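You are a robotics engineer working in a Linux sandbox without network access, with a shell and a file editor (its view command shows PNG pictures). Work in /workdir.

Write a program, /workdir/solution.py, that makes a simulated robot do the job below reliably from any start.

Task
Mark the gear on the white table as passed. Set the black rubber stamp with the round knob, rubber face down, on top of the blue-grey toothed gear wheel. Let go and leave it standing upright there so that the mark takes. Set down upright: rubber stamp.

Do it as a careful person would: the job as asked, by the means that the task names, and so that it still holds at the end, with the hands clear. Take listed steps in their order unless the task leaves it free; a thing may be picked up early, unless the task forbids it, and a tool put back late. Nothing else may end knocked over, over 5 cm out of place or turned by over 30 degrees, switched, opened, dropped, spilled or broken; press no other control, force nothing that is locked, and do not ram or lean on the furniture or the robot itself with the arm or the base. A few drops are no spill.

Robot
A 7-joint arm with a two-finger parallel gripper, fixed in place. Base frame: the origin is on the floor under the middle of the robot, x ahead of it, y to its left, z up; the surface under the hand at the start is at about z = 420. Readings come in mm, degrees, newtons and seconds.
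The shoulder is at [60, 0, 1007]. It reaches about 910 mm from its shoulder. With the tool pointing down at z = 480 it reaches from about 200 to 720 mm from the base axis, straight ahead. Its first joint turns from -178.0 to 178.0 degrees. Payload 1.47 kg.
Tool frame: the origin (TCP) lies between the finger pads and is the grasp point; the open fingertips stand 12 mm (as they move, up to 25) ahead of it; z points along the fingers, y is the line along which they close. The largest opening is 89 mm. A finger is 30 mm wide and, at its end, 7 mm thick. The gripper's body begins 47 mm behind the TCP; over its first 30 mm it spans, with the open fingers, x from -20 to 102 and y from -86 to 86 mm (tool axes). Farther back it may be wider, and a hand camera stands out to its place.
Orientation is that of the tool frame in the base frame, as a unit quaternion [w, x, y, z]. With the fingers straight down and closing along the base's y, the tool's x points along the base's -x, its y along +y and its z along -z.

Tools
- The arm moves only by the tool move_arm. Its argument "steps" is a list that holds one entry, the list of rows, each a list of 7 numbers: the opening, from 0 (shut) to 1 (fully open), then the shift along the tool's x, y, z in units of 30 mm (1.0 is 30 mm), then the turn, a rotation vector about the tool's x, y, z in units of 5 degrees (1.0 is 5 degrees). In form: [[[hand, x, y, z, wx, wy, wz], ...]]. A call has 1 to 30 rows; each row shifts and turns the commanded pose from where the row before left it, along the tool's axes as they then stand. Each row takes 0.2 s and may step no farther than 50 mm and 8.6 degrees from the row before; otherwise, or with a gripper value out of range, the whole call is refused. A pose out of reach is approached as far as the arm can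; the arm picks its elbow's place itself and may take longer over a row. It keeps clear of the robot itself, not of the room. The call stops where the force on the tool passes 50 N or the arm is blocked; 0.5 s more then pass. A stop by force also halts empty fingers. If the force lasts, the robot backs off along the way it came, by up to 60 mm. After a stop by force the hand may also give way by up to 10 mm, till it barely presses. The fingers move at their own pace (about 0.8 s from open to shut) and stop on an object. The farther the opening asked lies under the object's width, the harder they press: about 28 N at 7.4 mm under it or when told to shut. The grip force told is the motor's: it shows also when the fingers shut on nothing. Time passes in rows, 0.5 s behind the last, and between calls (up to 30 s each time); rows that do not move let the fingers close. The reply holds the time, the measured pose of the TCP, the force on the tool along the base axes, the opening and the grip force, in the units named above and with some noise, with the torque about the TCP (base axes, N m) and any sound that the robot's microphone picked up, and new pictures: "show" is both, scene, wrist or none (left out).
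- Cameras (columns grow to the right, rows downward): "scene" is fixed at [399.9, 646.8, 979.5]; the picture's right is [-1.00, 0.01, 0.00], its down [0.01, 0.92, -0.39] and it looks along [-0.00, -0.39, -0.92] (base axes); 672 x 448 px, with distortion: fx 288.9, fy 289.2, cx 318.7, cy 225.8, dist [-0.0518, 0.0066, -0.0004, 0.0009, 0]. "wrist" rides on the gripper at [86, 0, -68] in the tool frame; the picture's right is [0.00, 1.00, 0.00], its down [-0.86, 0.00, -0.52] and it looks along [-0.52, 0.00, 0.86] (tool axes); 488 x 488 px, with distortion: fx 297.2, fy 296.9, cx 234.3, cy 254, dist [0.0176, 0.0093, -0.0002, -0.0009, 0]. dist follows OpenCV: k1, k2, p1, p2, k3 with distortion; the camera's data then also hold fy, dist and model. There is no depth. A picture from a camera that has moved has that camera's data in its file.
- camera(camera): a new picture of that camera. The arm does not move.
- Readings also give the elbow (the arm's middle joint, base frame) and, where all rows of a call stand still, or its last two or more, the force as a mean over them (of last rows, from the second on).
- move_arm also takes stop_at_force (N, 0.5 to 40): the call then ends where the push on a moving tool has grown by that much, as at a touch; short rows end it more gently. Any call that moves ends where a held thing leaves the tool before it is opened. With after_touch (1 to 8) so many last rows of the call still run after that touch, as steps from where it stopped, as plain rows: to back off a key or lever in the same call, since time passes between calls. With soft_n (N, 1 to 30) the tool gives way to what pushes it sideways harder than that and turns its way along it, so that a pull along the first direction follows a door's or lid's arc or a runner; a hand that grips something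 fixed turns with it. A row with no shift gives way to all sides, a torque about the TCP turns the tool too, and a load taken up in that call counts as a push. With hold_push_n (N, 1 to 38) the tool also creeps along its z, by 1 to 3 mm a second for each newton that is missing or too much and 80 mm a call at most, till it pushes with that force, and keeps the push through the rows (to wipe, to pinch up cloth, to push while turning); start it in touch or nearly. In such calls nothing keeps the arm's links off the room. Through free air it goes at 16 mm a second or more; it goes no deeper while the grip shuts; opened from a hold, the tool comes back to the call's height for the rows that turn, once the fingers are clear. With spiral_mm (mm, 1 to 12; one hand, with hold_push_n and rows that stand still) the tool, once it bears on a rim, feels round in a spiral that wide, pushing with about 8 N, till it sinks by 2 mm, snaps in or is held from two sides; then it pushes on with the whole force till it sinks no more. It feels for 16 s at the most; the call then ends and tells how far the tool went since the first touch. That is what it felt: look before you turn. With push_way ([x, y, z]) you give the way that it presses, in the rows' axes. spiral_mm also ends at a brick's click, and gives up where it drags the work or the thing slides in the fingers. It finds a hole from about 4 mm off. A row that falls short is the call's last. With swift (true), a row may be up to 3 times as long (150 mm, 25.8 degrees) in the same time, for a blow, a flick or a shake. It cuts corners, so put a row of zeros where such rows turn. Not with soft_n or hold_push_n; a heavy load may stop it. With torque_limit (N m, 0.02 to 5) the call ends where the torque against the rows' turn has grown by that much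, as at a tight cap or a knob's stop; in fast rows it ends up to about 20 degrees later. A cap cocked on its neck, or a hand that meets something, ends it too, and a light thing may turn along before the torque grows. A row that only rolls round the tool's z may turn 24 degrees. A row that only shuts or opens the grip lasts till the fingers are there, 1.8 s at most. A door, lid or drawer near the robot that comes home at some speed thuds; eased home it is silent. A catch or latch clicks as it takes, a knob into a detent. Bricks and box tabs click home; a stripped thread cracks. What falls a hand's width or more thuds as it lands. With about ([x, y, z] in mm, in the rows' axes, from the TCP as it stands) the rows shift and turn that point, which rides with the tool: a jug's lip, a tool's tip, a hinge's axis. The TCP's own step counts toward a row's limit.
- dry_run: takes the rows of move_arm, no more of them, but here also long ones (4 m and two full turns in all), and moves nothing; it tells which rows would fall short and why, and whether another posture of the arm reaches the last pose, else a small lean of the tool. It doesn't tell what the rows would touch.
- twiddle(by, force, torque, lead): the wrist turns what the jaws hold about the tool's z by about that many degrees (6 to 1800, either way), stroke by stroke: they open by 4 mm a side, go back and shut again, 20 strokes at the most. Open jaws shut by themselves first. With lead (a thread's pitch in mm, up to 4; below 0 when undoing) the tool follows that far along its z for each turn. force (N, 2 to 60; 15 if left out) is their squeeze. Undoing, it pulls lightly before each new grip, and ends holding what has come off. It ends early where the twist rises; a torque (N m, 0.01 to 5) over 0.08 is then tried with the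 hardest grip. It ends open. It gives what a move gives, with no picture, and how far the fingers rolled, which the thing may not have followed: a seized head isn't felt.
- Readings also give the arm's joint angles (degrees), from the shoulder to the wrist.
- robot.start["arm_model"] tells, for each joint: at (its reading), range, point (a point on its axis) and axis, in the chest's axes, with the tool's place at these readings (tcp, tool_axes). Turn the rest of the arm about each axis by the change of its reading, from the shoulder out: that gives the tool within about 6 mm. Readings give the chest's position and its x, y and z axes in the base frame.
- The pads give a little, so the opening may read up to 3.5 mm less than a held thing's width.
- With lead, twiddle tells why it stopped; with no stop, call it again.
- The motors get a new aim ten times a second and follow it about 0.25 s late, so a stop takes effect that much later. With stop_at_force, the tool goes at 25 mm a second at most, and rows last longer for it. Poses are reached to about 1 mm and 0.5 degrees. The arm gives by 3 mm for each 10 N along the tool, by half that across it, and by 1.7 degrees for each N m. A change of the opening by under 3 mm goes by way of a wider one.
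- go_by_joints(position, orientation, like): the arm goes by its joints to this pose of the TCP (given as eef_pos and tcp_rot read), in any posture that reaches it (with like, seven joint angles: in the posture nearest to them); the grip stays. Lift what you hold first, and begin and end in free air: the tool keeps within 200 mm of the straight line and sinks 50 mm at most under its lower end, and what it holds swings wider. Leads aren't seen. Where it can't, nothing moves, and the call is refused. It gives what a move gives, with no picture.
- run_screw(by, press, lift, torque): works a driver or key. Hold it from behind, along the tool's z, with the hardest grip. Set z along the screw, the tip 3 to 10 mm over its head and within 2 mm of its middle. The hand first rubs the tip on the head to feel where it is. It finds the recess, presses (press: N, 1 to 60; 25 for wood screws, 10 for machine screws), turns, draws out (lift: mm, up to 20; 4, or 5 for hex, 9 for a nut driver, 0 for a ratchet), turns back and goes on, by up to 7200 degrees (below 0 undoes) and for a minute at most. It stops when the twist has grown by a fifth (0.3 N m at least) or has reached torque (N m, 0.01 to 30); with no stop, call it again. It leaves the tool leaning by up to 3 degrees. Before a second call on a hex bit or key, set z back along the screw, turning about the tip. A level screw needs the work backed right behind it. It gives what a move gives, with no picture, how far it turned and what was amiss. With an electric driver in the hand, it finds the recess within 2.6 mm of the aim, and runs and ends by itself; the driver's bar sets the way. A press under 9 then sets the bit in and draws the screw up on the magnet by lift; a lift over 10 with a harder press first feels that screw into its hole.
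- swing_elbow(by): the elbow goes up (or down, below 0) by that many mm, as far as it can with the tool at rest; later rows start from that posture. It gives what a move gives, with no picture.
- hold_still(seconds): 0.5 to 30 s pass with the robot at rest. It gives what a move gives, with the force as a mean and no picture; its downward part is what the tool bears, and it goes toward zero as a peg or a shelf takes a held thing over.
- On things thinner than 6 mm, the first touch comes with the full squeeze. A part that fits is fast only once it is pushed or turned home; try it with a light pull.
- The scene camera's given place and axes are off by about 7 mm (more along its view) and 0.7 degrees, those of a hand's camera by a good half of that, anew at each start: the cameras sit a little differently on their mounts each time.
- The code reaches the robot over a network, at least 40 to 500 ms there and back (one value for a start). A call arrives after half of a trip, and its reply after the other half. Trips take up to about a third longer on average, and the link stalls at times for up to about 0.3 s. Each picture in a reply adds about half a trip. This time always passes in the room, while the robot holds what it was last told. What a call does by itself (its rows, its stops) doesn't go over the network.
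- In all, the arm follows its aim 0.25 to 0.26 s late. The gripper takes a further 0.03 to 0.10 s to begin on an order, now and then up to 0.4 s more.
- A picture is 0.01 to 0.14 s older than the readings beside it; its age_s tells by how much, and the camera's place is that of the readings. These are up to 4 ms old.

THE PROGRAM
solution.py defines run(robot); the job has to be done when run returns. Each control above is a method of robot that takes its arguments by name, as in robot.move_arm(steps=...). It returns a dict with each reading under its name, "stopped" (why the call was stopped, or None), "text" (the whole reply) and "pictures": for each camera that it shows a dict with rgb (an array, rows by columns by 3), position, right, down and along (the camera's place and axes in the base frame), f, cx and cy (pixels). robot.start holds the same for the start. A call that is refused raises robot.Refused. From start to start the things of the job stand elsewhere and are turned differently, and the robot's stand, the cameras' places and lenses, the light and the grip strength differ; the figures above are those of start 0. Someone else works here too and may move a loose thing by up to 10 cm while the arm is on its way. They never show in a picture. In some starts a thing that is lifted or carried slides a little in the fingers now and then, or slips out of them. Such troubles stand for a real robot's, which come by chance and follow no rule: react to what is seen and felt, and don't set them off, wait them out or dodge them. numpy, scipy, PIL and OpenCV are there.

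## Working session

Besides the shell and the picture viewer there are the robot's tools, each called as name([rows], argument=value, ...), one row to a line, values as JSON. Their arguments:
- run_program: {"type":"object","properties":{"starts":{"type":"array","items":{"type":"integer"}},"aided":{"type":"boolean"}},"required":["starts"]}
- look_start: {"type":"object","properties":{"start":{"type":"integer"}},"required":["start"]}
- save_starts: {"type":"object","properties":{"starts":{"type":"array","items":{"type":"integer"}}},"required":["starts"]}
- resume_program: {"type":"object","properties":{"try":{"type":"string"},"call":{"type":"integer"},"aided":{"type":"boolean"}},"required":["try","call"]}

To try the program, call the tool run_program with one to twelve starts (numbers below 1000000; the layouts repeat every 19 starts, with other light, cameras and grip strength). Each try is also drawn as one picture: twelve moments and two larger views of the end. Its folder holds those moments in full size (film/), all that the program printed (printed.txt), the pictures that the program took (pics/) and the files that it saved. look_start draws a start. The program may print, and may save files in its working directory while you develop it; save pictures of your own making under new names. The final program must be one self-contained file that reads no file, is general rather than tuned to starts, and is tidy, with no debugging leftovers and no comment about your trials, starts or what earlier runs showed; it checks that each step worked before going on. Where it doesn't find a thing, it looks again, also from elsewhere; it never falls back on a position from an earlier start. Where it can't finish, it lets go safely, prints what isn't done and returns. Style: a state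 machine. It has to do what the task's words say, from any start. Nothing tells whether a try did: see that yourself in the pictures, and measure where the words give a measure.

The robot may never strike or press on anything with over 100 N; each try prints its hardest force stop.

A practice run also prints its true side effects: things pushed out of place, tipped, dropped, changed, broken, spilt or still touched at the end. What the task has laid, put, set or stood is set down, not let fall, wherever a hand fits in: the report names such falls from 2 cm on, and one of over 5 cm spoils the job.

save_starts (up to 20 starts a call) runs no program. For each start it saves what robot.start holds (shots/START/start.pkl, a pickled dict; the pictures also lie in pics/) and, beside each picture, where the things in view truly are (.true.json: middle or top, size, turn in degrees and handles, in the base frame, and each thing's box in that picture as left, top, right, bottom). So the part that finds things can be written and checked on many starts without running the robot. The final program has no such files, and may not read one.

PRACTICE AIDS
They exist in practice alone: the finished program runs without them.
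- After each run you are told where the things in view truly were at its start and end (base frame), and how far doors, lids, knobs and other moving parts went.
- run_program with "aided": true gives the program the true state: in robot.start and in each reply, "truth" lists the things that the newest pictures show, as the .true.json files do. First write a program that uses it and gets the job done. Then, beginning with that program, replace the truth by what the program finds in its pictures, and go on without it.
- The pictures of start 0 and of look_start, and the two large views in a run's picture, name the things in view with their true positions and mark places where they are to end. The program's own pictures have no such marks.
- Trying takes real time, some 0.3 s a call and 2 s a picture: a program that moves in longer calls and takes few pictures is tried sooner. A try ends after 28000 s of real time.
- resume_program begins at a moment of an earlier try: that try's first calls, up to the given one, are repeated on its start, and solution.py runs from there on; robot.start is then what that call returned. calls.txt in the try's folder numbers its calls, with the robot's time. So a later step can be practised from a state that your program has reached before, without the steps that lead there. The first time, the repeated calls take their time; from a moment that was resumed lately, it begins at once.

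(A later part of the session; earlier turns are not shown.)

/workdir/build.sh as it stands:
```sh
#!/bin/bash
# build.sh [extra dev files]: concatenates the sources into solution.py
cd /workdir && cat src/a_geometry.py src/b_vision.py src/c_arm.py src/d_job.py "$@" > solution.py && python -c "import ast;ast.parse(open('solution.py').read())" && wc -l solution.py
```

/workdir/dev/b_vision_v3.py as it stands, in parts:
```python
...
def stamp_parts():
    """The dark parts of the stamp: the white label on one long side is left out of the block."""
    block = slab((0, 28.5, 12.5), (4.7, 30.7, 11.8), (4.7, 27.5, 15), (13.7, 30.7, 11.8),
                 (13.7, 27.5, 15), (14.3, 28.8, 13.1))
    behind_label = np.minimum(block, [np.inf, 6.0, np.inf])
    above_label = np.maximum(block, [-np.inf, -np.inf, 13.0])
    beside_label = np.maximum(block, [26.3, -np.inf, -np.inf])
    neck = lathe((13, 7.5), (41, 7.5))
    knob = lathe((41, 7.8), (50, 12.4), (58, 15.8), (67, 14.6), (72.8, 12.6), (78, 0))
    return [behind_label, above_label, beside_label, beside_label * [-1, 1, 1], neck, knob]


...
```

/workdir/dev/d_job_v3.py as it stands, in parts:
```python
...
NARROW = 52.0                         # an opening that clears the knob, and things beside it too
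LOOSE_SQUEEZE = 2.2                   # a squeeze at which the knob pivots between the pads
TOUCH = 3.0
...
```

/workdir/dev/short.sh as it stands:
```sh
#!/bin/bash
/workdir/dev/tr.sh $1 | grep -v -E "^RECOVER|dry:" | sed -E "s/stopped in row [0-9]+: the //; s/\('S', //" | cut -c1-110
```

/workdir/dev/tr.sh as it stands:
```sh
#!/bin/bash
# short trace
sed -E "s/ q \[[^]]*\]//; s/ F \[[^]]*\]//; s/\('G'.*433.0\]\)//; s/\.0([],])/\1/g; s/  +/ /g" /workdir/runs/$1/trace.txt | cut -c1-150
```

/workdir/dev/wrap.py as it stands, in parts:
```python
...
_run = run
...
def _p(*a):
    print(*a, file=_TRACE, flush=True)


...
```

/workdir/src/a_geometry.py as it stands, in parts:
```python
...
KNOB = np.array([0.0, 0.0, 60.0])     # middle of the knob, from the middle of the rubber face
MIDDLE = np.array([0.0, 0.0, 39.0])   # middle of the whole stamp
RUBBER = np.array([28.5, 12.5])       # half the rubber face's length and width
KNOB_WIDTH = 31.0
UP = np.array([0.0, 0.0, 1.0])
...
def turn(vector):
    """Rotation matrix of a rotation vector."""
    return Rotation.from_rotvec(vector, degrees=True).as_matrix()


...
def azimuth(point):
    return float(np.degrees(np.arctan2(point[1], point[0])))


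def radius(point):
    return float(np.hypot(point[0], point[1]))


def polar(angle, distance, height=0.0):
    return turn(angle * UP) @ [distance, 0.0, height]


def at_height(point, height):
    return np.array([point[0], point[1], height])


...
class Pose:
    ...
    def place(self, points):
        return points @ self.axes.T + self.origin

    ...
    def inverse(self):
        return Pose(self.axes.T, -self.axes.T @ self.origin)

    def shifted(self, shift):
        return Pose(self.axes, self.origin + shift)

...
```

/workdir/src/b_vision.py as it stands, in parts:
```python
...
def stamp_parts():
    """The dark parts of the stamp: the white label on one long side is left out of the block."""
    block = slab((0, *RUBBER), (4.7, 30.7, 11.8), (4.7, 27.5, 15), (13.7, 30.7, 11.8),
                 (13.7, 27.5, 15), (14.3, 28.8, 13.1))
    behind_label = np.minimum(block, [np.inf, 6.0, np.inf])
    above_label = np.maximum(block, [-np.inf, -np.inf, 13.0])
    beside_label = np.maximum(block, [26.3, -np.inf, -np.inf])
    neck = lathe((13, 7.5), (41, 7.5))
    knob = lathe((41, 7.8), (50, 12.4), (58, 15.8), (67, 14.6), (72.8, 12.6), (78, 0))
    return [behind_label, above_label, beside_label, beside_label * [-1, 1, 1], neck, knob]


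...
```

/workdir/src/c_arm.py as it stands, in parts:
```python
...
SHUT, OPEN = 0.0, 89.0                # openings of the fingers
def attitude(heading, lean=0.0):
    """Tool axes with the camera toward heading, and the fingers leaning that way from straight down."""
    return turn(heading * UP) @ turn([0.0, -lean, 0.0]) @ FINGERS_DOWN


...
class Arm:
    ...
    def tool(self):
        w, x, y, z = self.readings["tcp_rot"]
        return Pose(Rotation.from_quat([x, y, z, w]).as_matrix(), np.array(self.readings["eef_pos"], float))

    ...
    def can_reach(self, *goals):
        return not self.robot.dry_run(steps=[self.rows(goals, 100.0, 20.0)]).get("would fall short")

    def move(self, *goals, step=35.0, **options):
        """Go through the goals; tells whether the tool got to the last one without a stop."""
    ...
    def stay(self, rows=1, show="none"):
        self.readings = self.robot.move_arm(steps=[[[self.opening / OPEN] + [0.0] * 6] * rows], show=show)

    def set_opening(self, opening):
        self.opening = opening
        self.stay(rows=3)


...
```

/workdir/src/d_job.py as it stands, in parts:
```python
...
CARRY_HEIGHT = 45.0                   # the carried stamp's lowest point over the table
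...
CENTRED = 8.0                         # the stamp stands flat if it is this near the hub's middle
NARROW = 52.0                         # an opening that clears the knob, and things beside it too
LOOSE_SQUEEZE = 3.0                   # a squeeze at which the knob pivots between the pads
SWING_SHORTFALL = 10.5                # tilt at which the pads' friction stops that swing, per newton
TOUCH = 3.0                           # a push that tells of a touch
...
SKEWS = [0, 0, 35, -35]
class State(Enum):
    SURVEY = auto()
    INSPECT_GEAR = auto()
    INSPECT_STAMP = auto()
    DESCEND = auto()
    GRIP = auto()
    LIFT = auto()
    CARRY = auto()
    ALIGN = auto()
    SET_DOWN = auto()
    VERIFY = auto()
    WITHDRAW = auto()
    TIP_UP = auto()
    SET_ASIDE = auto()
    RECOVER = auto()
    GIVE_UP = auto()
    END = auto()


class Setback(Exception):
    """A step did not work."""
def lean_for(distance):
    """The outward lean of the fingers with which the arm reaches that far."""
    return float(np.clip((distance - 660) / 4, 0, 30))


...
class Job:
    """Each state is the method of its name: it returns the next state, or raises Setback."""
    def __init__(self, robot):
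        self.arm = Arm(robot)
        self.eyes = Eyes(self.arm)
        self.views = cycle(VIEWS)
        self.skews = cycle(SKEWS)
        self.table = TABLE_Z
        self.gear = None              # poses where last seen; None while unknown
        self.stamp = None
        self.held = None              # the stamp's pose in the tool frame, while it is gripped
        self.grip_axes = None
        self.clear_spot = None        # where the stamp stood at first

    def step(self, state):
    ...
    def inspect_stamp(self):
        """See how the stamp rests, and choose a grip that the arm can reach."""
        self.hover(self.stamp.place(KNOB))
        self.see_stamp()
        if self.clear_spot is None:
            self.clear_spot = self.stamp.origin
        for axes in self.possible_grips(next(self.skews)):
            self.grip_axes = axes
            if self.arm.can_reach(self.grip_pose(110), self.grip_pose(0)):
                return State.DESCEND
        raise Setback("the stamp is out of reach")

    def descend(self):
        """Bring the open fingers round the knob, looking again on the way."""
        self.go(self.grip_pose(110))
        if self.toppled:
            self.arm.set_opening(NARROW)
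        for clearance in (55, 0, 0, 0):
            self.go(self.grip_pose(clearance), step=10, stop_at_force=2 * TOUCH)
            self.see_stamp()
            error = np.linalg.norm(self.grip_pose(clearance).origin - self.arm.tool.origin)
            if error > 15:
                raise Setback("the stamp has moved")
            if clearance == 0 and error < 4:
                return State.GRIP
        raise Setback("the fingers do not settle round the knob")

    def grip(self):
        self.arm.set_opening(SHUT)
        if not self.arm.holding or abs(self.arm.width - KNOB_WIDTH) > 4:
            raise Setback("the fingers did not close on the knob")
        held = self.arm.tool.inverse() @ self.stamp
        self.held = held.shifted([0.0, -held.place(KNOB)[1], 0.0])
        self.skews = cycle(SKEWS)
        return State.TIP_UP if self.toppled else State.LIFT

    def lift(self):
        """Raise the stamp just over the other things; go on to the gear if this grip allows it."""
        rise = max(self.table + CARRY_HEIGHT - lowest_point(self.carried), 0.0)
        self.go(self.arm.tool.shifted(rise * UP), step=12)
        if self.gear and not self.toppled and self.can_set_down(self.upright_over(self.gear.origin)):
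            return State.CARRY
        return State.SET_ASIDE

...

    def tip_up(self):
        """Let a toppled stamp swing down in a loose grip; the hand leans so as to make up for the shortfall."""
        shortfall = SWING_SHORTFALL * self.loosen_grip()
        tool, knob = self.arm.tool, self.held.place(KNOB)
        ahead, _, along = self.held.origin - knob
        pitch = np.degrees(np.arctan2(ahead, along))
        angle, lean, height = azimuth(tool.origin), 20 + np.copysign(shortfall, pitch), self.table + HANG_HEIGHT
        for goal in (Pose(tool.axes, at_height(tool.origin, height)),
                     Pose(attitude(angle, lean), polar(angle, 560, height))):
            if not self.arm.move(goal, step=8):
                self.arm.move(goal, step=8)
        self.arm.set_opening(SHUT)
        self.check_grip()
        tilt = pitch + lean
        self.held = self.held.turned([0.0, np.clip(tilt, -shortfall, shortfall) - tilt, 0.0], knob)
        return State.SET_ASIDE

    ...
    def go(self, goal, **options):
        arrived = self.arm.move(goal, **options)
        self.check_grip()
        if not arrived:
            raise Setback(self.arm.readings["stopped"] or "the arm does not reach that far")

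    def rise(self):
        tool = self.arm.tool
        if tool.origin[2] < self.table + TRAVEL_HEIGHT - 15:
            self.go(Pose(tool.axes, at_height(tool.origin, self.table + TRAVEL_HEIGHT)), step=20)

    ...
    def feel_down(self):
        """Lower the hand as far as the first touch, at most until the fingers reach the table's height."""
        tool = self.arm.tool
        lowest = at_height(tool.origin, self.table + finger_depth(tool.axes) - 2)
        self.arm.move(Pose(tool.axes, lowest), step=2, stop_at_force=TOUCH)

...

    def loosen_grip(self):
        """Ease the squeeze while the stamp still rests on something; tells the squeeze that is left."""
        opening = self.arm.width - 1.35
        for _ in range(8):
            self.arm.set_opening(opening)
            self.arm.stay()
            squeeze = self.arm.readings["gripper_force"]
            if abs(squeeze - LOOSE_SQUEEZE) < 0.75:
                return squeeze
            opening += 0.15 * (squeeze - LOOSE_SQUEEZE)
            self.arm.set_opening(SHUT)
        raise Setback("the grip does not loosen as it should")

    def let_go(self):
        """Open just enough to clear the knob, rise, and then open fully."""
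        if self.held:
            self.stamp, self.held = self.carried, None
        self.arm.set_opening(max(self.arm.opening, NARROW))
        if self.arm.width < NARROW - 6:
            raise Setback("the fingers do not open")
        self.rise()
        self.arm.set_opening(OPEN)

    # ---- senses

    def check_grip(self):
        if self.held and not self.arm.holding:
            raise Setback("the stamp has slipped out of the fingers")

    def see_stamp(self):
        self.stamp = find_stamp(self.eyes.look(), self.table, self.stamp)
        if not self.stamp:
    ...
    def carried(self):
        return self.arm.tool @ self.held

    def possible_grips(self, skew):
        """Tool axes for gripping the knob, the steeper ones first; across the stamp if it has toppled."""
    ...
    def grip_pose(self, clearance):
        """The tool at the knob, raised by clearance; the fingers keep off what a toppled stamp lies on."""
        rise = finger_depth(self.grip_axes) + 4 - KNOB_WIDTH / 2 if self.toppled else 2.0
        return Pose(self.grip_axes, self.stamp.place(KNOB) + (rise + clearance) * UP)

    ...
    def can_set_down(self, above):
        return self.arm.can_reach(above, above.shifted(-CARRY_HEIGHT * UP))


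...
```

```bash
cd /workdir && cat > dev/tip.sh <<'EOF'
#!/bin/bash
# the essentials of each tip-up, and all setbacks
for r in $(ls /workdir/runs | grep -E "^$1"); do echo == $r
/workdir/dev/short.sh $r | awk '/^[A-Z]/{st=$1} /^!!/{print; next} /find_stamp None/{print st, $0} st=="TIP_UP"&&/^ [0-9]/{n++; last2=last; last=$0} st=="SET_ASIDE"&&/^ [0-9]/{ if(n){print "  tip n=" n, last2; n=0}; if(prev!~/w 5/ && $0~/w 5/){print "   down", prev; print "   open", $0}; prev=$0}' | cut -c1-90
done
EOF
chmod +x dev/tip.sh; dev/tip.sh 021 | grep -v "out of reach"
```

```text
== 021_start65
== 021_start66
  tip n=5  63.9 22 n [419 372 536] w 31.5 3.6 [395, 352, 509], 130, 61) 
!! Setback('the stamp has slipped out of the fingers')
   down  72.2 2 n [476 337 509] w 0.0 20.4 [454, 326, 459], 144, 0) 
   open  74.0 3 n [476 337 509] w 51.5 0.1 [454, 326, 459], 144, 0) 
== 021_start67
== 021_start68
== 021_start69
== 021_start70
!! Setback('the stamp has slipped out of the fingers')
!! Setback('the stamp has slipped out of the fingers')
INSPECT_STAMP  find_stamp None 4.5s
!! Setback('the stamp is not where it was seen')
SURVEY  find_stamp None 5.3s
  tip n=15  166.2 25 n [384 406 537] w 30.6 2.2 [370, 391, 494], 153, 32) 
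   down  176.1 30 n [318 380 508] w 30.6 24.4 [319, 382, 460], 158, 3) force on the tool c
   open  177.8 3 n [318 380 508] w 51.9 0.0 [319, 381, 459], 159, 0) 
== 021_start71
INSPECT_STAMP  find_stamp None 6.3s
!! Setback('the stamp is not where it was seen')
SURVEY  find_stamp None 5.4s
== 021_start72
SURVEY  find_stamp None 5.1s
== 021_start73
!! Setback('the grip does not loosen as it should')
!! Setback('the stamp has slipped out of the fingers')
  tip n=33  152.0 10 n [498 259 535] w 31.7 3.1 [488, 254, 501], -62, 28) 
   down  165.2 25 n [708 152 494] w 31.7 25.4 [714, 153, 459], -77, 1) force on the tool c
   open  166.9 3 n [708 152 494] w 51.9 0.0 [714, 153, 459], -77, 0) 
!! Setback('the stamp has slipped out of the fingers')
  tip n=5  243.4 19 n [491 270 534] w 30.7 2.8 [466, 259, 518], -65, 83) 
!! Setback('the stamp has slipped out of the fingers')
   down  251.0 2 n [690 167 540] w 0.0 22.6 [718, 115, 436], -169, 89) 
   open  253.1 3 n [690 167 540] w 51.6 0.0 [718, 115, 436], -169, 89) 
!! Setback('the stamp has slipped out of the fingers')
INSPECT_STAMP  find_stamp None 5.1s
!! Setback('the stamp is not where it was seen')
  tip n=24  387.8 25 n [532 176 535] w 30.8 3.4 [506, 165, 504], 55, 69) 
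   down  399.4 30 n [708 148 511] w 30.8 25.4 [699, 150, 470], 36, 39) force on the tool c
   open  401.3 3 n [708 148 511] w 51.4 0.2 [655, 143, 459], 30, 0) 
== 021_start74
SURVEY  find_stamp None 5.2s
INSPECT_STAMP  find_stamp None 5.2s
!! Setback('the stamp is not where it was seen')
!! Setback('the stamp has moved')
  tip n=5  109.5 8 n [529 183 535] w 31.5 3.2 [556, 191, 511], -115, 49) 
   down  121.2 28 n [629 -23 501] w 31.5 25.3 [640, -24, 466], -146, 16) force on the tool
   open  122.8 3 n [629 -23 501] w 52.0 0.1 [645, -26, 459], -144, 0) 
== 021_start75
!! Setback('the stamp has slipped out of the fingers')
== 021_start76
SURVEY  find_stamp None 4.7s
```

```bash
cd /workdir && python - <<'EOF'
p='src/d_job.py'; s=open(p).read()
def rep(a,b):
    global s
    assert s.count(a)==1,(s.count(a),a)
    s=s.replace(a,b)
def block(start,end,new):
    global s
    i=s.index(start); j=s.index(end,i)
    s=s[:i]+new+s[j:]
rep("LOOSE_SQUEEZE = 3.0 ","LOOSE_SQUEEZE = 2.2 ")
rep("SWING_SHORTFALL = 10.5 ","SWING_SHORTFALL = 13.0 ")
rep("    TIP_UP = auto()\n","    PULL_IN = auto()\n    TIP_UP = auto()\n")
rep("""        self.grip_axes = None
        self.clear_spot = None        # where the stamp stood at first
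""","""        self.grip_point = KNOB        # where and how the stamp is to be gripped
        self.grip_axes = None
        self.clear_spot = None        # near where the stamp stood at first
""")
block("        if self.clear_spot is None:","    def descend",'''        if self.clear_spot is None:
            self.clear_spot = polar(azimuth(self.stamp.origin), np.clip(radius(self.stamp.origin), 430, 680))
        grip_points = (KNOB, BLOCK) if self.toppled else (KNOB,)
        for self.grip_point, self.grip_axes in product(grip_points, self.possible_grips(next(self.skews))):
            if self.arm.can_reach(self.grip_pose(110), self.grip_pose(0)):
                return State.DESCEND
        raise Setback("the stamp is out of reach")

''')
rep('''"""Bring the open fingers round the knob, looking again on the way."""''','''"""Bring the open fingers round the grip point, looking again on the way."""''')
rep('''        if self.toppled:
            self.arm.set_opening(NARROW)''','''        if self.toppled and self.grip_point is KNOB:
            self.arm.set_opening(KNOB_WIDTH + 2 * FINGER_ROOM)''')
rep("the fingers do not settle round the knob","the fingers do not settle round the stamp")
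block("    def grip(self):","    def lift(self):",'''    def grip(self):
        self.arm.set_opening(SHUT)
        by_knob = self.grip_point is KNOB
        if not self.arm.holding or (by_knob and abs(self.arm.width - KNOB_WIDTH) > 4):
            raise Setback("the fingers did not close on the stamp")
        held = self.arm.tool.inverse() @ self.stamp
        self.held = held.shifted([0.0, -held.place(self.grip_point)[1], 0.0])
        self.skews = cycle(SKEWS)
        if not by_knob:
            return State.PULL_IN
        return State.TIP_UP if self.toppled else State.LIFT

''')
rep('''    def tip_up(self):''','''    def pull_in(self):
        """Bring a lying stamp nearer, so that its knob comes within reach."""
        self.go(self.arm.tool.shifted(30 * UP), step=12)
        self.go(self.arm.tool.shifted(polar(azimuth(self.stamp.origin), -70)), step=12)
        self.feel_down()
        self.let_go()
        return State.INSPECT_STAMP

    def tip_up(self):''')
block("    def loosen_grip(self):","    # ---- senses",'''    def loosen_grip(self):
        """Ease the squeeze while the stamp still rests on something; tells the squeeze that is left."""
        opening = self.arm.width - 1.15
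        for _ in range(10):
            self.arm.set_opening(SHUT)
            self.arm.set_opening(opening)
            self.arm.stay(rows=3)
            squeeze = self.arm.readings["gripper_force"]
            if abs(squeeze - LOOSE_SQUEEZE) < 0.55:
                return squeeze
            opening += 0.15 * min(squeeze - LOOSE_SQUEEZE, 2.0)
        raise Setback("the grip does not loosen as it should")

    def let_go(self):
        """Open just enough to clear the stamp, rise, and then open fully."""
        if self.held:
            self.stamp, self.held = self.carried, None
        if self.arm.opening < KNOB_WIDTH + FINGER_ROOM:
            self.arm.set_opening(min(max(self.arm.width, KNOB_WIDTH) + 2 * FINGER_ROOM, OPEN))
            if self.arm.width < self.arm.opening - 6:
                raise Setback("the fingers do not open")
        self.rise()
        self.arm.set_opening(OPEN)

''')
rep("NARROW = 52.0                         # an opening that clears the knob, and things beside it too","FINGER_ROOM = 10.5                    # gap between finger and stamp where other things may be near")
rep('''"""The tool at the knob, raised by clearance; the fingers keep off what a toppled stamp lies on."""''','''"""The tool at the grip point, raised by clearance; the fingers keep off what a toppled stamp lies on."""''')
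rep("self.stamp.place(KNOB) + (rise + clearance) * UP","self.stamp.place(self.grip_point) + (rise + clearance) * UP")
rep('''        return self.arm.can_reach(above, above.shifted(-CARRY_HEIGHT * UP))''','''        steep = above.tilt > 135
        return steep and self.arm.can_reach(above, above.shifted(-CARRY_HEIGHT * UP))''')
open(p,'w').write(s)
p='src/a_geometry.py'; s=open(p).read()
rep("RUBBER = np.array([28.5, 12.5])       # half the rubber face's length and width\n","BLOCK = np.array([0.0, 0.0, 5.0])     # middle of the block that bears the rubber\n")
open(p,'w').write(s)
p='src/b_vision.py'; s=open(p).read()
rep("(0, *RUBBER)","(0, 28.5, 12.5)")
open(p,'w').write(s)
EOF
cat > dev/scn_lay.py <<'EOF'


def _dev_run(robot):
    """Lays the stamp down at a random place and heading instead of the first carry."""
    rng = np.random.default_rng(int(abs(robot.start['pictures']['scene']['position'][0]) * 1000))
    def once(self):
        Job.carry = carry
        arm = self.arm
        pads = [t['centre'] for r in _LOG for t in r.get('truth', []) if t['name'] == 'ink pad']
        home = self.carried.origin
        things = [self.gear.origin] + [np.array(p) for p in pads[-1:]]
        cands = [polar(a, r) for a in np.linspace(azimuth(home), azimuth(self.gear.origin), 9) for r in (490, 520, 550)]
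        work = max(cands, key=lambda c: min(min(radius(c - t) for t in things), 200) - 0.01 * radius(c - home))
        a, r = azimuth(work), radius(work)
        side = rng.choice([-1, 1])
        self.go(Pose(attitude(a, 0), polar(a, r, 530)), step=30)
        lean = 42 * side + 0
        if not arm.can_reach(Pose(attitude(a, lean), polar(a, r, 530)), Pose(attitude(a, lean), polar(a, r, 465))): side = 1; lean = 42
        self.go(Pose(attitude(a, lean), polar(a, r, 530)))
        self.go(Pose(attitude(a, lean), polar(a, r - side * 10, 462)), step=5)
        self.go(Pose(attitude(a, 0), polar(a, r - side * 15, 449)), step=5)
        self.go(Pose(attitude(a, 0), polar(a, r - side * 15, 500)), step=10)
        for _ in range(60):
            kind = rng.random()
            centre = self.gear.origin if kind < .35 or (kind < .5 and not pads) else np.array(pads[-1]) if kind < .5 else home
            spot = centre + polar(azimuth(home - centre) + rng.uniform(-80, 80), rng.uniform(60, 135))
            if centre is home: spot = home + rng.uniform(0, .7) * (self.gear.origin - home)
            if not 430 < radius(spot) < 760: continue
            twist = rng.uniform(-100, 100)
            goal = Pose(attitude(azimuth(spot), lean_for(radius(spot)) * 1.2) @ turn(twist * UP), at_height(spot, 510))
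            if arm.can_reach(goal, goal.shifted(-55 * UP)): break
        _p('DEV LAY at', round(kind, 2), (spot - centre).round(), 'side', side, 'twist', round(twist))
        self.go(goal, step=30)
        arm.move(goal.shifted(-58 * UP), step=4, stop_at_force=3)
        self.stamp = Pose(self.stamp.axes, at_height(spot, self.table)); self.held = None
        arm.set_opening(52)
        raise Setback('dev lay')
    carry = Job.carry
    Job.carry = once
    _run(robot)
EOF
./build.sh dev/wrap.py; sed -n 12,24p runs/021_start71/calls.txt
```

```text
968 solution.py
12 26.2 s move_arm
13 27.3 s move_arm
14 29.6 s move_arm
15 31.3 s move_arm
16 31.7 s dry_run
17 32.0 s dry_run
18 32.4 s dry_run
19 36.1 s move_arm
20 38.3 s move_arm
21 40.4 s move_arm
22 41.6 s move_arm
23 43.1 s move_arm
24 45.0 s move_arm
```

resume_program(try="021_start71", call=25, aided=true)

```text
start 71: the program ran to its end; ended at 175 s after 71 calls; force stops 0; side effects: none; picture: runs/022_start71/film.png
truly, at the start (base frame, mm): rubber stamp middle [689.0, 225.0, 459.0], turned -112.0 degrees; drive gear middle [342.0, 445.0, 433.0], turned -10.0 degrees
truly, at the end (base frame, mm): rubber stamp middle [341.0, 445.0, 485.0], turned 128.0 degrees; drive gear middle [342.0, 445.0, 433.0], turned -10.0 degrees; ink pad middle [639.0, 422.0, 428.0], turned 45.0 degrees
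Done: the stamp stands upright on the gear.
```

```bash
cd /workdir && dev/short.sh 022_start71 | grep -v find_gear | sed -n 8,62p; ./build.sh dev/wrap.py dev/scn_lay.py
```

```text
INSPECT_STAMP
 56.7 7 n [461 628 601] w 88.9 0.1 [442, 622, 436], 114, 89) 
 57.7 1 w [461 627 601] w 88.9 0.0 [442, 622, 436], 114, 89) 
 find_stamp [443.3 623.3 433.8] yaw -67 tilt 88.1 h0.97 m0.01 b1.39 0.1s 
DESCEND
 61.5 5 n [413 612 564] w 88.9 0.0 [442, 622, 436], 114, 89) 
 64.6 6 n [410 611 508] w 88.9 0.0 [442, 622, 436], 114, 89) 
 65.6 1 w [410 611 508] w 88.9 0.0 [442, 622, 436], 114, 89) 
 find_stamp [443.3 622.6 437.2] yaw -67 tilt 84.0 h0.98 m0.01 b1.45 0.2s 
 68.8 6 n [413 610 457] w 88.9 0.1 [442, 622, 436], 114, 89) 
 69.9 1 w [413 610 456] w 88.9 0.1 [442, 622, 436], 114, 89) 
 find_stamp [443.3 622.4 437.4] yaw -67 tilt 84.1 h0.99 m0.01 b1.51 0.1s 
GRIP
 72.0 3 n [413 610 456] w 65.7 24.6 [443, 626, 436], 111, 89) 
PULL_IN
 73.5 3 n [412 609 486] w 65.7 24.4 [442, 626, 464], 111, 89) 
 75.6 6 n [374 552 487] w 65.7 24.4 [404, 569, 466], 111, 89) 
 79.8 18 n [375 551 456] w 65.7 24.7 [405, 568, 436], 111, 89) force on the tool changed by as much 
 81.7 3 n [375 552 456] w 85.8 0.1 [405, 568, 436], 111, 89) 
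 84.3 8 n [374 550 600] w 85.8 0.0 [405, 568, 436], 111, 89) 
 85.8 3 n [374 550 601] w 88.7 0.0 [405, 568, 436], 111, 89) 
INSPECT_STAMP
 87.6 5 n [424 577 600] w 88.7 0.1 [405, 568, 436], 111, 89) 
 88.7 1 w [424 578 600] w 88.7 0.1 [405, 568, 436], 111, 89) 
 find_stamp [405.5 569. 435.9] yaw -69 tilt 86.1 h0.99 m0.00 b1.43 0.1s 
DESCEND
 91.2 5 n [424 578 565] w 88.7 0.1 [405, 568, 436], 111, 89) 
 93.1 3 n [425 577 565] w 52.0 0.1 [405, 568, 436], 111, 89) 
 96.1 6 n [424 578 511] w 52.0 0.2 [405, 568, 436], 111, 89) 
 97.2 1 w [425 578 511] w 52.0 0.1 [405, 568, 436], 111, 89) 
 find_stamp [406.6 568.8 436. ] yaw -69 tilt 88.3 h0.86 m0.00 b1.52 0.1s 
 100.7 6 n [425 576 453] w 52.0 0.0 [405, 568, 436], 111, 89) 
 101.8 1 w [425 576 453] w 52.0 0.1 [405, 568, 436], 111, 89) 
 find_stamp [405.9 568.5 435. ] yaw -69 tilt 89.5 h0.89 m0.00 b1.60 0.1s 
GRIP
 103.9 3 n [425 577 453] w 31.5 25.4 [404, 570, 436], 114, 89) 
TIP_UP
 105.3 3 n [425 576 453] w 31.5 24.8 [404, 570, 436], 114, 89) 
 106.8 3 n [425 576 453] w 31.5 1.4 [404, 569, 436], 113, 89) 
 108.2 3 n [425 576 453] w 31.5 2.3 [404, 570, 436], 113, 89) 
 111.5 11 n [425 576 536] w 31.4 1.9 [417, 573, 497], 102, 20) 
 116.4 20 n [333 450 535] w 31.4 1.0 [325, 430, 501], 139, 38) 
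 118.0 3 n [333 450 535] w 31.4 22.2 [325, 430, 501], 139, 36) 
SET_ASIDE
 121.0 8 n [378 564 541] w 31.4 22.3 [382, 560, 502], 132, 15) 
 126.0 30 n [377 563 505] w 31.4 22.3 [382, 559, 465], 132, 15) force on the tool changed by as much 
 127.4 30 n [378 564 504] w 31.4 22.2 [382, 560, 465], 132, 15) force on the tool changed by as much a 
 129.2 3 n [378 564 505] w 52.6 0.0 [384, 557, 459], 131, 0) 
 131.0 5 n [377 564 599] w 52.6 0.1 [384, 557, 459], 131, 0) 
 132.9 3 n [378 564 600] w 88.6 0.0 [384, 557, 459], 131, 0) 
INSPECT_GEAR
 134.5 4 n [340 444 601] w 88.6 0.2 [384, 557, 459], 131, 0) 
 135.6 1 w [340 444 601] w 88.6 0.0 [384, 557, 459], 131, 0) 
INSPECT_STAMP
 137.5 4 n [381 565 599] w 88.6 0.1 [384, 557, 459], 131, 0) 
1008 solution.py
```

run_program(starts=[77,78,79,80,81,82,83,84,85,86,87,88], aided=true)

```text
start 77: the program ran to its end; ended at 147 s after 75 calls; force stops 0; side effects: none; picture: runs/023_start77/film.png
truly, at the start (base frame, mm): rubber stamp middle [417.0, -141.0, 459.0], turned 65.0 degrees; drive gear middle [674.0, 17.0, 433.0], turned 13.0 degrees; ink pad middle [550.0, -184.0, 428.0], turned 0.0 degrees
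truly, at the end (base frame, mm): rubber stamp middle [677.0, 17.0, 485.0], turned 85.0 degrees; drive gear middle [674.0, 17.0, 433.0], turned 13.0 degrees; ink pad middle [550.0, -184.0, 428.0], turned 0.0 degrees
CARRY: dev lay
Done: the stamp stands upright on the gear.

start 78: the program ran to its end; ended at 155 s after 87 calls; force stops 0; side effects: none; picture: runs/023_start78/film.png
truly, at the start (base frame, mm): rubber stamp middle [506.0, 295.0, 459.0], turned 74.0 degrees; drive gear middle [148.0, 514.0, 433.0], turned -15.0 degrees; ink pad middle [519.0, 490.0, 428.0], turned 45.0 degrees
truly, at the end (base frame, mm): rubber stamp middle [150.0, 515.0, 485.0], turned 167.0 degrees; drive gear middle [148.0, 514.0, 433.0], turned -15.0 degrees
CARRY: dev lay
Done: the stamp stands upright on the gear.

start 79: the program ran to its end; ended at 65 s after 36 calls; force stops 0; side effects: none; picture: runs/023_start79/film.png
truly, at the start (base frame, mm): rubber stamp middle [433.0, 594.0, 459.0], turned 33.0 degrees; drive gear middle [266.0, 496.0, 433.0], turned 85.0 degrees
truly, at the end (base frame, mm): rubber stamp middle [264.0, 494.0, 485.0], turned 41.0 degrees; drive gear middle [266.0, 496.0, 433.0], turned 85.0 degrees; ink pad middle [550.0, 510.0, 428.0], turned 45.0 degrees
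CARRY: the arm does not reach that far
LIFT: the arm does not reach that far
Done: the stamp stands upright on the gear.

start 80: the program ran to its end; ended at 136 s after 78 calls; force stops 0; side effects: none; picture: runs/023_start80/film.png
truly, at the start (base frame, mm): rubber stamp middle [455.0, 292.0, 459.0], turned 28.0 degrees; drive gear middle [400.0, 486.0, 433.0], turned 18.0 degrees
truly, at the end (base frame, mm): rubber stamp middle [398.0, 486.0, 485.0], turned 47.0 degrees; drive gear middle [399.0, 487.0, 433.0], turned 18.0 degrees
CARRY: dev lay
Done: the stamp stands upright on the gear.

start 81: the program ran to its end; ended at 193 s after 102 calls; force stops 0; side effects: none; picture: runs/023_start81/film.png
truly, at the start (base frame, mm): rubber stamp middle [387.0, 190.0, 459.0], turned 68.0 degrees; drive gear middle [115.0, 438.0, 433.0], turned -37.0 degrees; ink pad middle [550.0, 451.0, 428.0], turned 45.0 degrees
truly, at the end (base frame, mm): rubber stamp middle [116.0, 438.0, 485.0], turned -110.0 degrees; drive gear middle [115.0, 438.0, 433.0], turned -37.0 degrees
CARRY: the stamp has slipped out of the fingers
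DESCEND: the stamp has moved
SET_ASIDE: the stamp has slipped out of the fingers
Done: the stamp stands upright on the gear.

start 82: the program ran to its end; ended at 119 s after 63 calls; force stops 0; side effects: none; picture: runs/023_start82/film.png
truly, at the start (base frame, mm): rubber stamp middle [427.0, 71.0, 459.0], turned -129.0 degrees; drive gear middle [481.0, 484.0, 433.0], turned 79.0 degrees; ink pad middle [750.0, 169.0, 428.0], turned 45.0 degrees
truly, at the end (base frame, mm): rubber stamp middle [481.0, 483.0, 485.0], turned -90.0 degrees; drive gear middle [481.0, 484.0, 433.0], turned 79.0 degrees
CARRY: the arm does not reach that far
LIFT: the arm does not reach that far
VERIFY: the stamp is not seen upright on the hub
Done: the stamp stands upright on the gear.

start 83: the program ran to its end; ended at 175 s after 92 calls; force stops 0; side effects: none; picture: runs/023_start83/film.png
truly, at the start (base frame, mm): rubber stamp middle [274.0, 263.0, 459.0], turned 21.0 degrees; drive gear middle [173.0, 530.0, 433.0], turned -88.0 degrees
truly, at the end (base frame, mm): rubber stamp middle [172.0, 530.0, 485.0], turned 89.0 degrees; drive gear middle [173.0, 530.0, 433.0], turned -88.0 degrees
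CARRY: dev lay
CARRY: the stamp has slipped out of the fingers
Done: the stamp stands upright on the gear.

start 84: the program ran to its end; ended at 303 s after 173 calls; force stops 0; side effects: none; picture: runs/023_start84/film.png
truly, at the start (base frame, mm): rubber stamp middle [530.0, -26.0, 459.0], turned -49.0 degrees; drive gear middle [441.0, 321.0, 433.0], turned 87.0 degrees
truly, at the end (base frame, mm): rubber stamp middle [440.0, 319.0, 485.0], turned -40.0 degrees; drive gear middle [441.0, 321.0, 433.0], turned 87.0 degrees; ink pad middle [715.0, 275.0, 428.0], turned 45.0 degrees
CARRY: the arm does not reach that far
CARRY: the stamp has slipped out of the fingers
CARRY: the stamp has slipped out of the fingers
CARRY: the stamp has slipped out of the fingers
CARRY: the stamp has slipped out of the fingers
Done: the stamp stands upright on the gear.

start 85: the program ran to its end; ended at 264 s after 143 calls; force stops 0; side effects: none; picture: runs/023_start85/film.png
truly, at the start (base frame, mm): rubber stamp middle [474.0, 336.0, 459.0], turned 123.0 degrees; drive gear middle [462.0, 519.0, 433.0], turned 1.0 degrees
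truly, at the end (base frame, mm): rubber stamp middle [462.0, 521.0, 485.0], turned -43.0 degrees; drive gear middle [462.0, 519.0, 433.0], turned 1.0 degrees; ink pad middle [716.0, 404.0, 428.0], turned 45.0 degrees
LIFT: the stamp has slipped out of the fingers
DESCEND: the stamp is not where it was seen
CARRY: the stamp has slipped out of the fingers
Done: the stamp stands upright on the gear.

start 86: the program ran to its end; ended at 124 s after 70 calls; force stops 0; side effects: none; picture: runs/023_start86/film.png
truly, at the start (base frame, mm): rubber stamp middle [375.0, -9.0, 459.0], turned -125.0 degrees; drive gear middle [565.0, 149.0, 433.0], turned 60.0 degrees
truly, at the end (base frame, mm): rubber stamp middle [565.0, 149.0, 485.0], turned -78.0 degrees; drive gear middle [565.0, 149.0, 433.0], turned 60.0 degrees; ink pad middle [700.0, 34.0, 428.0], turned 0.0 degrees
CARRY: the stamp has slipped out of the fingers
Done: the stamp stands upright on the gear.

start 87: the program ran to its end; ended at 213 s after 121 calls; force stops 0; side effects: none; picture: runs/023_start87/film.png
truly, at the start (base frame, mm): rubber stamp middle [384.0, 235.0, 459.0], turned -66.0 degrees; drive gear middle [268.0, 548.0, 433.0], turned 157.0 degrees; ink pad middle [476.0, 447.0, 428.0], turned 45.0 degrees
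truly, at the end (base frame, mm): rubber stamp middle [268.0, 548.0, 485.0], turned -31.0 degrees; drive gear middle [268.0, 548.0, 433.0], turned 157.0 degrees; ink pad middle [476.0, 447.0, 428.0], turned 45.0 degrees
CARRY: dev lay
SET_ASIDE: the stamp has slipped out of the fingers
DESCEND: the stamp is not where it was seen
Done: the stamp stands upright on the gear.

start 88: the program ran to its end; ended at 129 s after 71 calls; force stops 0; side effects: none; picture: runs/023_start88/film.png
truly, at the start (base frame, mm): rubber stamp middle [549.0, 186.0, 459.0], turned -28.0 degrees; drive gear middle [373.0, 280.0, 433.0], turned -74.0 degrees
truly, at the end (base frame, mm): rubber stamp middle [373.0, 279.0, 485.0], turned -53.0 degrees; drive gear middle [373.0, 280.0, 433.0], turned -74.0 degrees; ink pad middle [613.0, 377.0, 428.0], turned 45.0 degrees
CARRY: the stamp has slipped out of the fingers
Done: the stamp stands upright on the gear.
```

```bash
cd /workdir && dev/tip.sh 023; python dev/summ.py 023 | cut -c1-120
```

```text
== 023_start77
  tip n=6  85.0 10 n [ 499 -255 536] w 31.8 1.8 [516, -264, 504], 60, 25) 
   down  96.0 26 n [ 413 -139 498] w 31.8 24.9 [413, -138, 461], 67, 6) force on the tool 
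   open  97.7 3 n [ 412 -139 498] w 52.8 0.0 [412, -138, 459], 66, 0) 
== 023_start78
  tip n=18  96.8 6 n [301 475 533] w 31.8 2.2 [309, 486, 499], 150, 20) 
   down  108.4 27 n [503 292 497] w 31.8 25.4 [503, 292, 460], 123, 3) force on the tool c
   open  110.0 3 n [503 292 497] w 52.8 0.2 [503, 292, 459], 123, 0) 
== 023_start79
SURVEY  find_stamp None 4.5s
!! Setback('the arm does not reach that far')
== 023_start80
  tip n=9  83.5 11 n [412 379 535] w 31.6 2.0 [426, 393, 504], 40, 27) 
   down  93.2 27 n [449 290 498] w 31.6 24.9 [451, 291, 461], 30, 3) force on the tool cha
   open  94.8 3 n [449 290 498] w 51.9 0.1 [451, 291, 459], 30, 0) 
== 023_start81
!! Setback('the stamp has moved')
  tip n=6  85.1 5 n [545 127 536] w 31.4 2.1 [536, 125, 501], 104, 21) 
!! Setback('the stamp has slipped out of the fingers')
   down  90.8 2 n [383 188 535] w 0.0 23.1 [482, 135, 443], -17, 108) held thing left the 
   open  92.7 3 n [383 188 535] w 51.8 0.1 [482, 135, 443], -17, 108) 
  tip n=6  126.5 6 n [543 139 536] w 31.6 1.3 [536, 137, 499], -166, 18) 
   down  137.1 27 n [384 188 498] w 31.6 24.9 [391, 191, 461], -154, 4) force on the tool 
   open  138.8 3 n [384 188 498] w 51.8 0.0 [390, 190, 459], -154, 0) 
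== 023_start82
!! Setback('the arm does not reach that far')
!! Setback('the stamp is not seen upright on the hub')
== 023_start83
  tip n=6  90.5 18 n [410 382 536] w 30.5 1.1 [398, 373, 496], 59, 21) 
   down  100.7 30 n [307 294 507] w 30.5 25.1 [309, 301, 464], 58, 10) force on the tool c
   open  102.5 3 n [307 294 507] w 51.5 0.0 [309, 302, 459], 62, 0) 
!! Setback('the stamp has slipped out of the fingers')
== 023_start84
SURVEY  find_stamp None 5.3s
!! Setback('the stamp has slipped out of the fingers')
  tip n=6  73.4 4 n [555 76 534] w 31.6 2.4 [548, 76, 497], -85, 20) 
   down  83.8 26 n [521 -26 496] w 31.6 25.0 [532, -28, 461], -96, 9) force on the tool ch
   open  85.5 3 n [521 -26 496] w 52.3 0.1 [537, -28, 459], -96, 0) 
!! Setback('the stamp has slipped out of the fingers')
  tip n=6  146.3 8 n [553 98 535] w 31.6 2.6 [545, 96, 500], -81, 22) 
   down  157.3 25 n [522 -27 495] w 31.6 24.9 [528, -28, 459], -98, 2) force on the tool c
   open  159.0 3 n [522 -27 495] w 52.8 0.0 [529, -28, 459], -98, 0) 
!! Setback('the stamp has slipped out of the fingers')
  tip n=6  220.0 10 n [533 173 535] w 31.7 2.3 [549, 178, 503], -71, 22) 
   down  231.4 26 n [522 -26 497] w 31.7 25.6 [523, -26, 460], -92, 5) force on the tool c
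   open  233.2 3 n [522 -26 497] w 53.2 0.0 [520, -26, 459], -92, 0) 
!! Setback('the stamp has slipped out of the fingers')
== 023_start85
SURVEY  find_stamp None 4.4s
!! Setback('the stamp has slipped out of the fingers')
DESCEND  find_stamp None 5.6s
!! Setback('the stamp is not where it was seen')
  tip n=6  99.9 8 n [431 356 535] w 31.6 2.2 [425, 350, 500], 128, 22) 
   down  109.9 25 n [471 336 495] w 31.6 25.4 [478, 340, 460], 124, 6) force on the tool c
   open  111.6 3 n [471 336 495] w 53.3 0.1 [481, 342, 459], 124, 0) 
  tip n=21  206.9 12 n [496 262 536] w 31.6 1.9 [508, 269, 501], -63, 17) 
   down  216.8 26 n [471 333 497] w 31.6 24.8 [471, 333, 460], -56, 6) force on the tool c
   open  218.6 3 n [471 333 497] w 51.9 0.1 [468, 331, 459], -56, 0) 
== 023_start86
  tip n=6  67.8 11 n [559 18 536] w 31.5 2.9 [583, 19, 507], -89, 37) 
   down  78.1 27 n [424 -10 498] w 31.5 25.8 [429, -9, 460], -93, 4) force on the tool cha
   open  79.9 3 n [425 -10 498] w 52.0 0.0 [429, -10, 459], -94, 0) 
== 023_start87
  tip n=12  81.2 6 n [441 346 536] w 31.2 2.3 [454, 356, 505], -52, 22) 
!! Setback('the stamp has slipped out of the fingers')
   down  87.3 2 n [379 233 534] w 0.1 22.7 [282, 263, 436], -131, 89) 
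   open  89.1 3 n [379 233 534] w 51.7 0.0 [282, 263, 436], -131, 89) 
DESCEND  find_stamp None 4.3s
!! Setback('the stamp is not where it was seen')
  tip n=9  157.4 16 n [459 322 536] w 31.4 1.9 [468, 329, 504], -57, 11) 
   down  166.8 25 n [379 234 496] w 31.4 25.0 [375, 232, 462], -61, 15) force on the tool 
   open  168.4 3 n [379 234 496] w 51.9 0.0 [367, 228, 459], -63, 0) 
== 023_start88
  tip n=6  66.0 8 n [528 191 534] w 31.6 2.2 [545, 198, 503], -70, 25) 
   down  75.7 27 n [545 185 497] w 31.6 24.6 [546, 186, 460], -72, 5) force on the tool ch
   open  77.2 3 n [545 185 497] w 51.9 0.1 [545, 184, 459], -71, 0) 
023_start77 ([3.0, 0.0, 52.0], 0) minhits [0.61, 0.83] None 0 SLID 0 SHORT 0 []  
023_start78 ([2.0, 1.0, 52.0], 0) minhits [0.7, 0.78] None 0 SLID 0 SHORT 0 []  
023_start79 ([-2.0, -2.0, 52.0], 0) minhits [0.59, 0.95] None 1 SLID 0 SHORT 2 ["'the arm does not reach that far')"]  
023_start80 ([-1.0, -1.0, 52.0], 0) minhits [0.69, 0.53] None 0 SLID 0 SHORT 0 []  
023_start81 ([1.0, 0.0, 52.0], 0) minhits [0.68, 0.62] None 1 SLID 0 SHORT 0 ["'the stamp has moved')", "'the stamp has 
023_start82 ([0.0, -1.0, 52.0], 0) minhits [0.6, 0.9] None 1 SLID 0 SHORT 0 ["'the arm does not reach that far')", "'the
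023_start83 ([-1.0, 0.0, 52.0], 0) minhits [0.68, 0.57] None 1 SLID 0 SHORT 0 ["'the stamp has slipped out of the finger
023_start84 ([-1.0, -2.0, 52.0], 0) minhits [0.7, 0.8] None 1 SLID 0 SHORT 1 ["'the stamp has slipped out of the fingers
023_start85 ([0.0, 2.0, 52.0], 0) minhits [0.58, 0.78] None 3 SLID 0 SHORT 0 ["'the stamp has slipped out of the fingers
023_start86 ([0.0, 0.0, 52.0], 0) minhits [0.69, 0.77] None 0 SLID 0 SHORT 0 []  
023_start87 ([0.0, 0.0, 52.0], 0) minhits [0.67, 0.79] None 2 SLID 0 SHORT 0 ["'the stamp has slipped out of the fingers
023_start88 ([0.0, -1.0, 52.0], 0) minhits [0.69, 0.78] None 1 SLID 0 SHORT 0 []  
```

```bash
cd /workdir && for s in 79 82 84; do echo == $s; grep -n -B3 -A8 -m1 "SHORT" runs/023_start$s/trace.txt | sed -E "s/ F \[[^]]*\]//; s/\('G'.*433.0\]\)//" | cut -c1-170; done; echo; dev/short.sh 023_start82 | sed -n '/^SET_DOWN/,/^INSPECT_STAMP/p' | head -24
```

```text
== 79
26-   29.2 4 n [432 593 527] w 31.4 26.8 q [63 85 -6 61 13 15 -3] ('S', [433.0, 594.0, 503.0], 33.0, 0)    
27-   32.1 9 n [287 397 530] w 31.4 27.4 q [ 65  59  -2 116  18   5  -8] ('S', [283.0, 392.0, 507.0], 31.0, 18)    
28-   35.5 6 n [289 396 529] w 31.4 26.9 q [104  92 -34 124   1 -61  58] ('S', [295.0, 405.0, 507.0], 31.0, 23)    
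29:   38.3 14 n [287 392 490] w 31.4 26.8 q [108 101 -34 118   6 -60  64] ('S', [293.0, 400.0, 468.0], 31.0, 22)   SHORT 
30-RECOVER
31-   39.5 2 n [287 392 490] w 31.4 26.9 q [108 101 -34 118   6 -60  64] ('S', [293.0, 400.0, 468.0], 31.0, 22)    
32-LIFT
33-   40.7 4 n [285 391 494] w 31.4 27.2 q [108 100 -34 119   5 -60  64] ('S', [291.0, 399.0, 472.0], 31.0, 22)   SHORT 
34-!! Setback('the arm does not reach that far')
35-RECOVER
36-   41.9 2 n [286 391 494] w 31.4 26.9 q [108 100 -34 119   5 -60  64] ('S', [291.0, 399.0, 472.0], 31.0, 22)    
37-LIFT
== 82
== 84
26-   29.0 4 n [529 -25 527] w 30.5 27.9 q [ 21  65 -18 108  62  19 -45] ('S', [529.0, -26.0, 498.0], -48.0, 1)    
27-   30.1 1 n [520 -26 531] w 30.5 27.8 q [ 21  63 -17 110  64  17 -46] ('S', [519.0, -26.0, 502.0], -48.0, 1)    
28-   32.3 6 n [520 -26 529] w 30.5 27.8 q [ 13  88 -28  56  30  85 -13] ('S', [500.0, -26.0, 508.0], -55.0, 42)    
29:   35.4 14 n [530 -25 480] w 30.5 27.8 q [  2 109 -27  21  28  95  -5] ('S', [506.0, -26.0, 466.0], -64.0, 59)   SHORT 
30-RECOVER
31-   36.5 2 n [529 -25 480] w 30.5 27.9 q [  2 109 -27  21  28  95  -5] ('S', [506.0, -26.0, 465.0], -64.0, 59)    
32-LIFT
33-   38.2 5 n [526 -25 524] w 30.5 28.3 q [ 11  91 -27  52  29  86 -12] ('S', [503.0, -25.0, 508.0], -62.0, 56)    
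34-CARRY
35-   41.5 23 n [516 139 527] w 0.1 19.3 q [ 35  72 -21  86  31  51 -17] ('S', [554.0, 87.0, 436.0], -109.0, 89)  stopped in row 12: the held thing left the tool; the com
36-!! Setback('the stamp has slipped out of the fingers')
37-RECOVER

SET_DOWN
 57.6 30 n [481 482 493] w 30.8 27.5 [487, 487, 486], -89, 5) force on the tool changed by as much 
 59.0 24 n [480 482 493] w 30.8 26.9 [487, 487, 486], -89, 5) force on the tool changed by as much a 
 60.2 1 w [480 482 493] w 30.8 26.8 [487, 487, 486], -89, 5) 
 find_gear [480.6 482.7 434.4] yaw -0 tilt 0.0 h0.61 m0.02 b1.72 0.1s 
 62.2 3 n [480 482 493] w 51.8 0.1 [490, 487, 485], -90, 0) 
 64.5 6 n [480 481 603] w 51.8 0.1 [490, 487, 485], -90, 0) 
 66.4 3 n [480 481 602] w 88.3 0.2 [490, 487, 485], -90, 0) 
VERIFY
 67.7 2 n [480 483 599] w 88.3 0.0 [490, 487, 485], -90, 0) 
 69.7 5 n [480 483 599] w 88.3 0.0 [490, 487, 485], -90, 0) 
 70.8 1 w [480 483 599] w 88.3 0.1 [490, 487, 485], -90, 0) 
 find_gear [479.8 482.2 433.4] yaw 0 tilt 0.0 h1.00 m0.00 b1.71 0.1s 
 find_stamp [489.9 486.5 485.9] yaw 90 tilt 0.4 h0.95 m0.00 b1.35 0.1s 
 72.9 3 n [431 433 599] w 88.3 0.1 [490, 487, 485], -90, 0) 
 74.8 5 n [431 434 599] w 88.3 0.1 [490, 487, 485], -90, 0) 
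 75.9 1 w [431 434 599] w 88.3 0.0 [490, 487, 485], -90, 0) 
 find_gear [480.5 482.3 433.7] yaw 0 tilt 0.0 h1.00 m0.00 b1.66 0.2s 
 find_stamp [491.1 484.7 487. ] yaw 90 tilt 3.8 h0.91 m0.05 b1.33 0.9s 
!! Setback('the stamp is not seen upright on the hub')
 78.3 2 n [431 434 599] w 88.3 0.1 [490, 487, 485], -90, 0) 
 79.8 3 n [431 434 599] w 88.3 0.2 [490, 487, 485], -90, 0) 
INSPECT_STAMP
SET_DOWN
```

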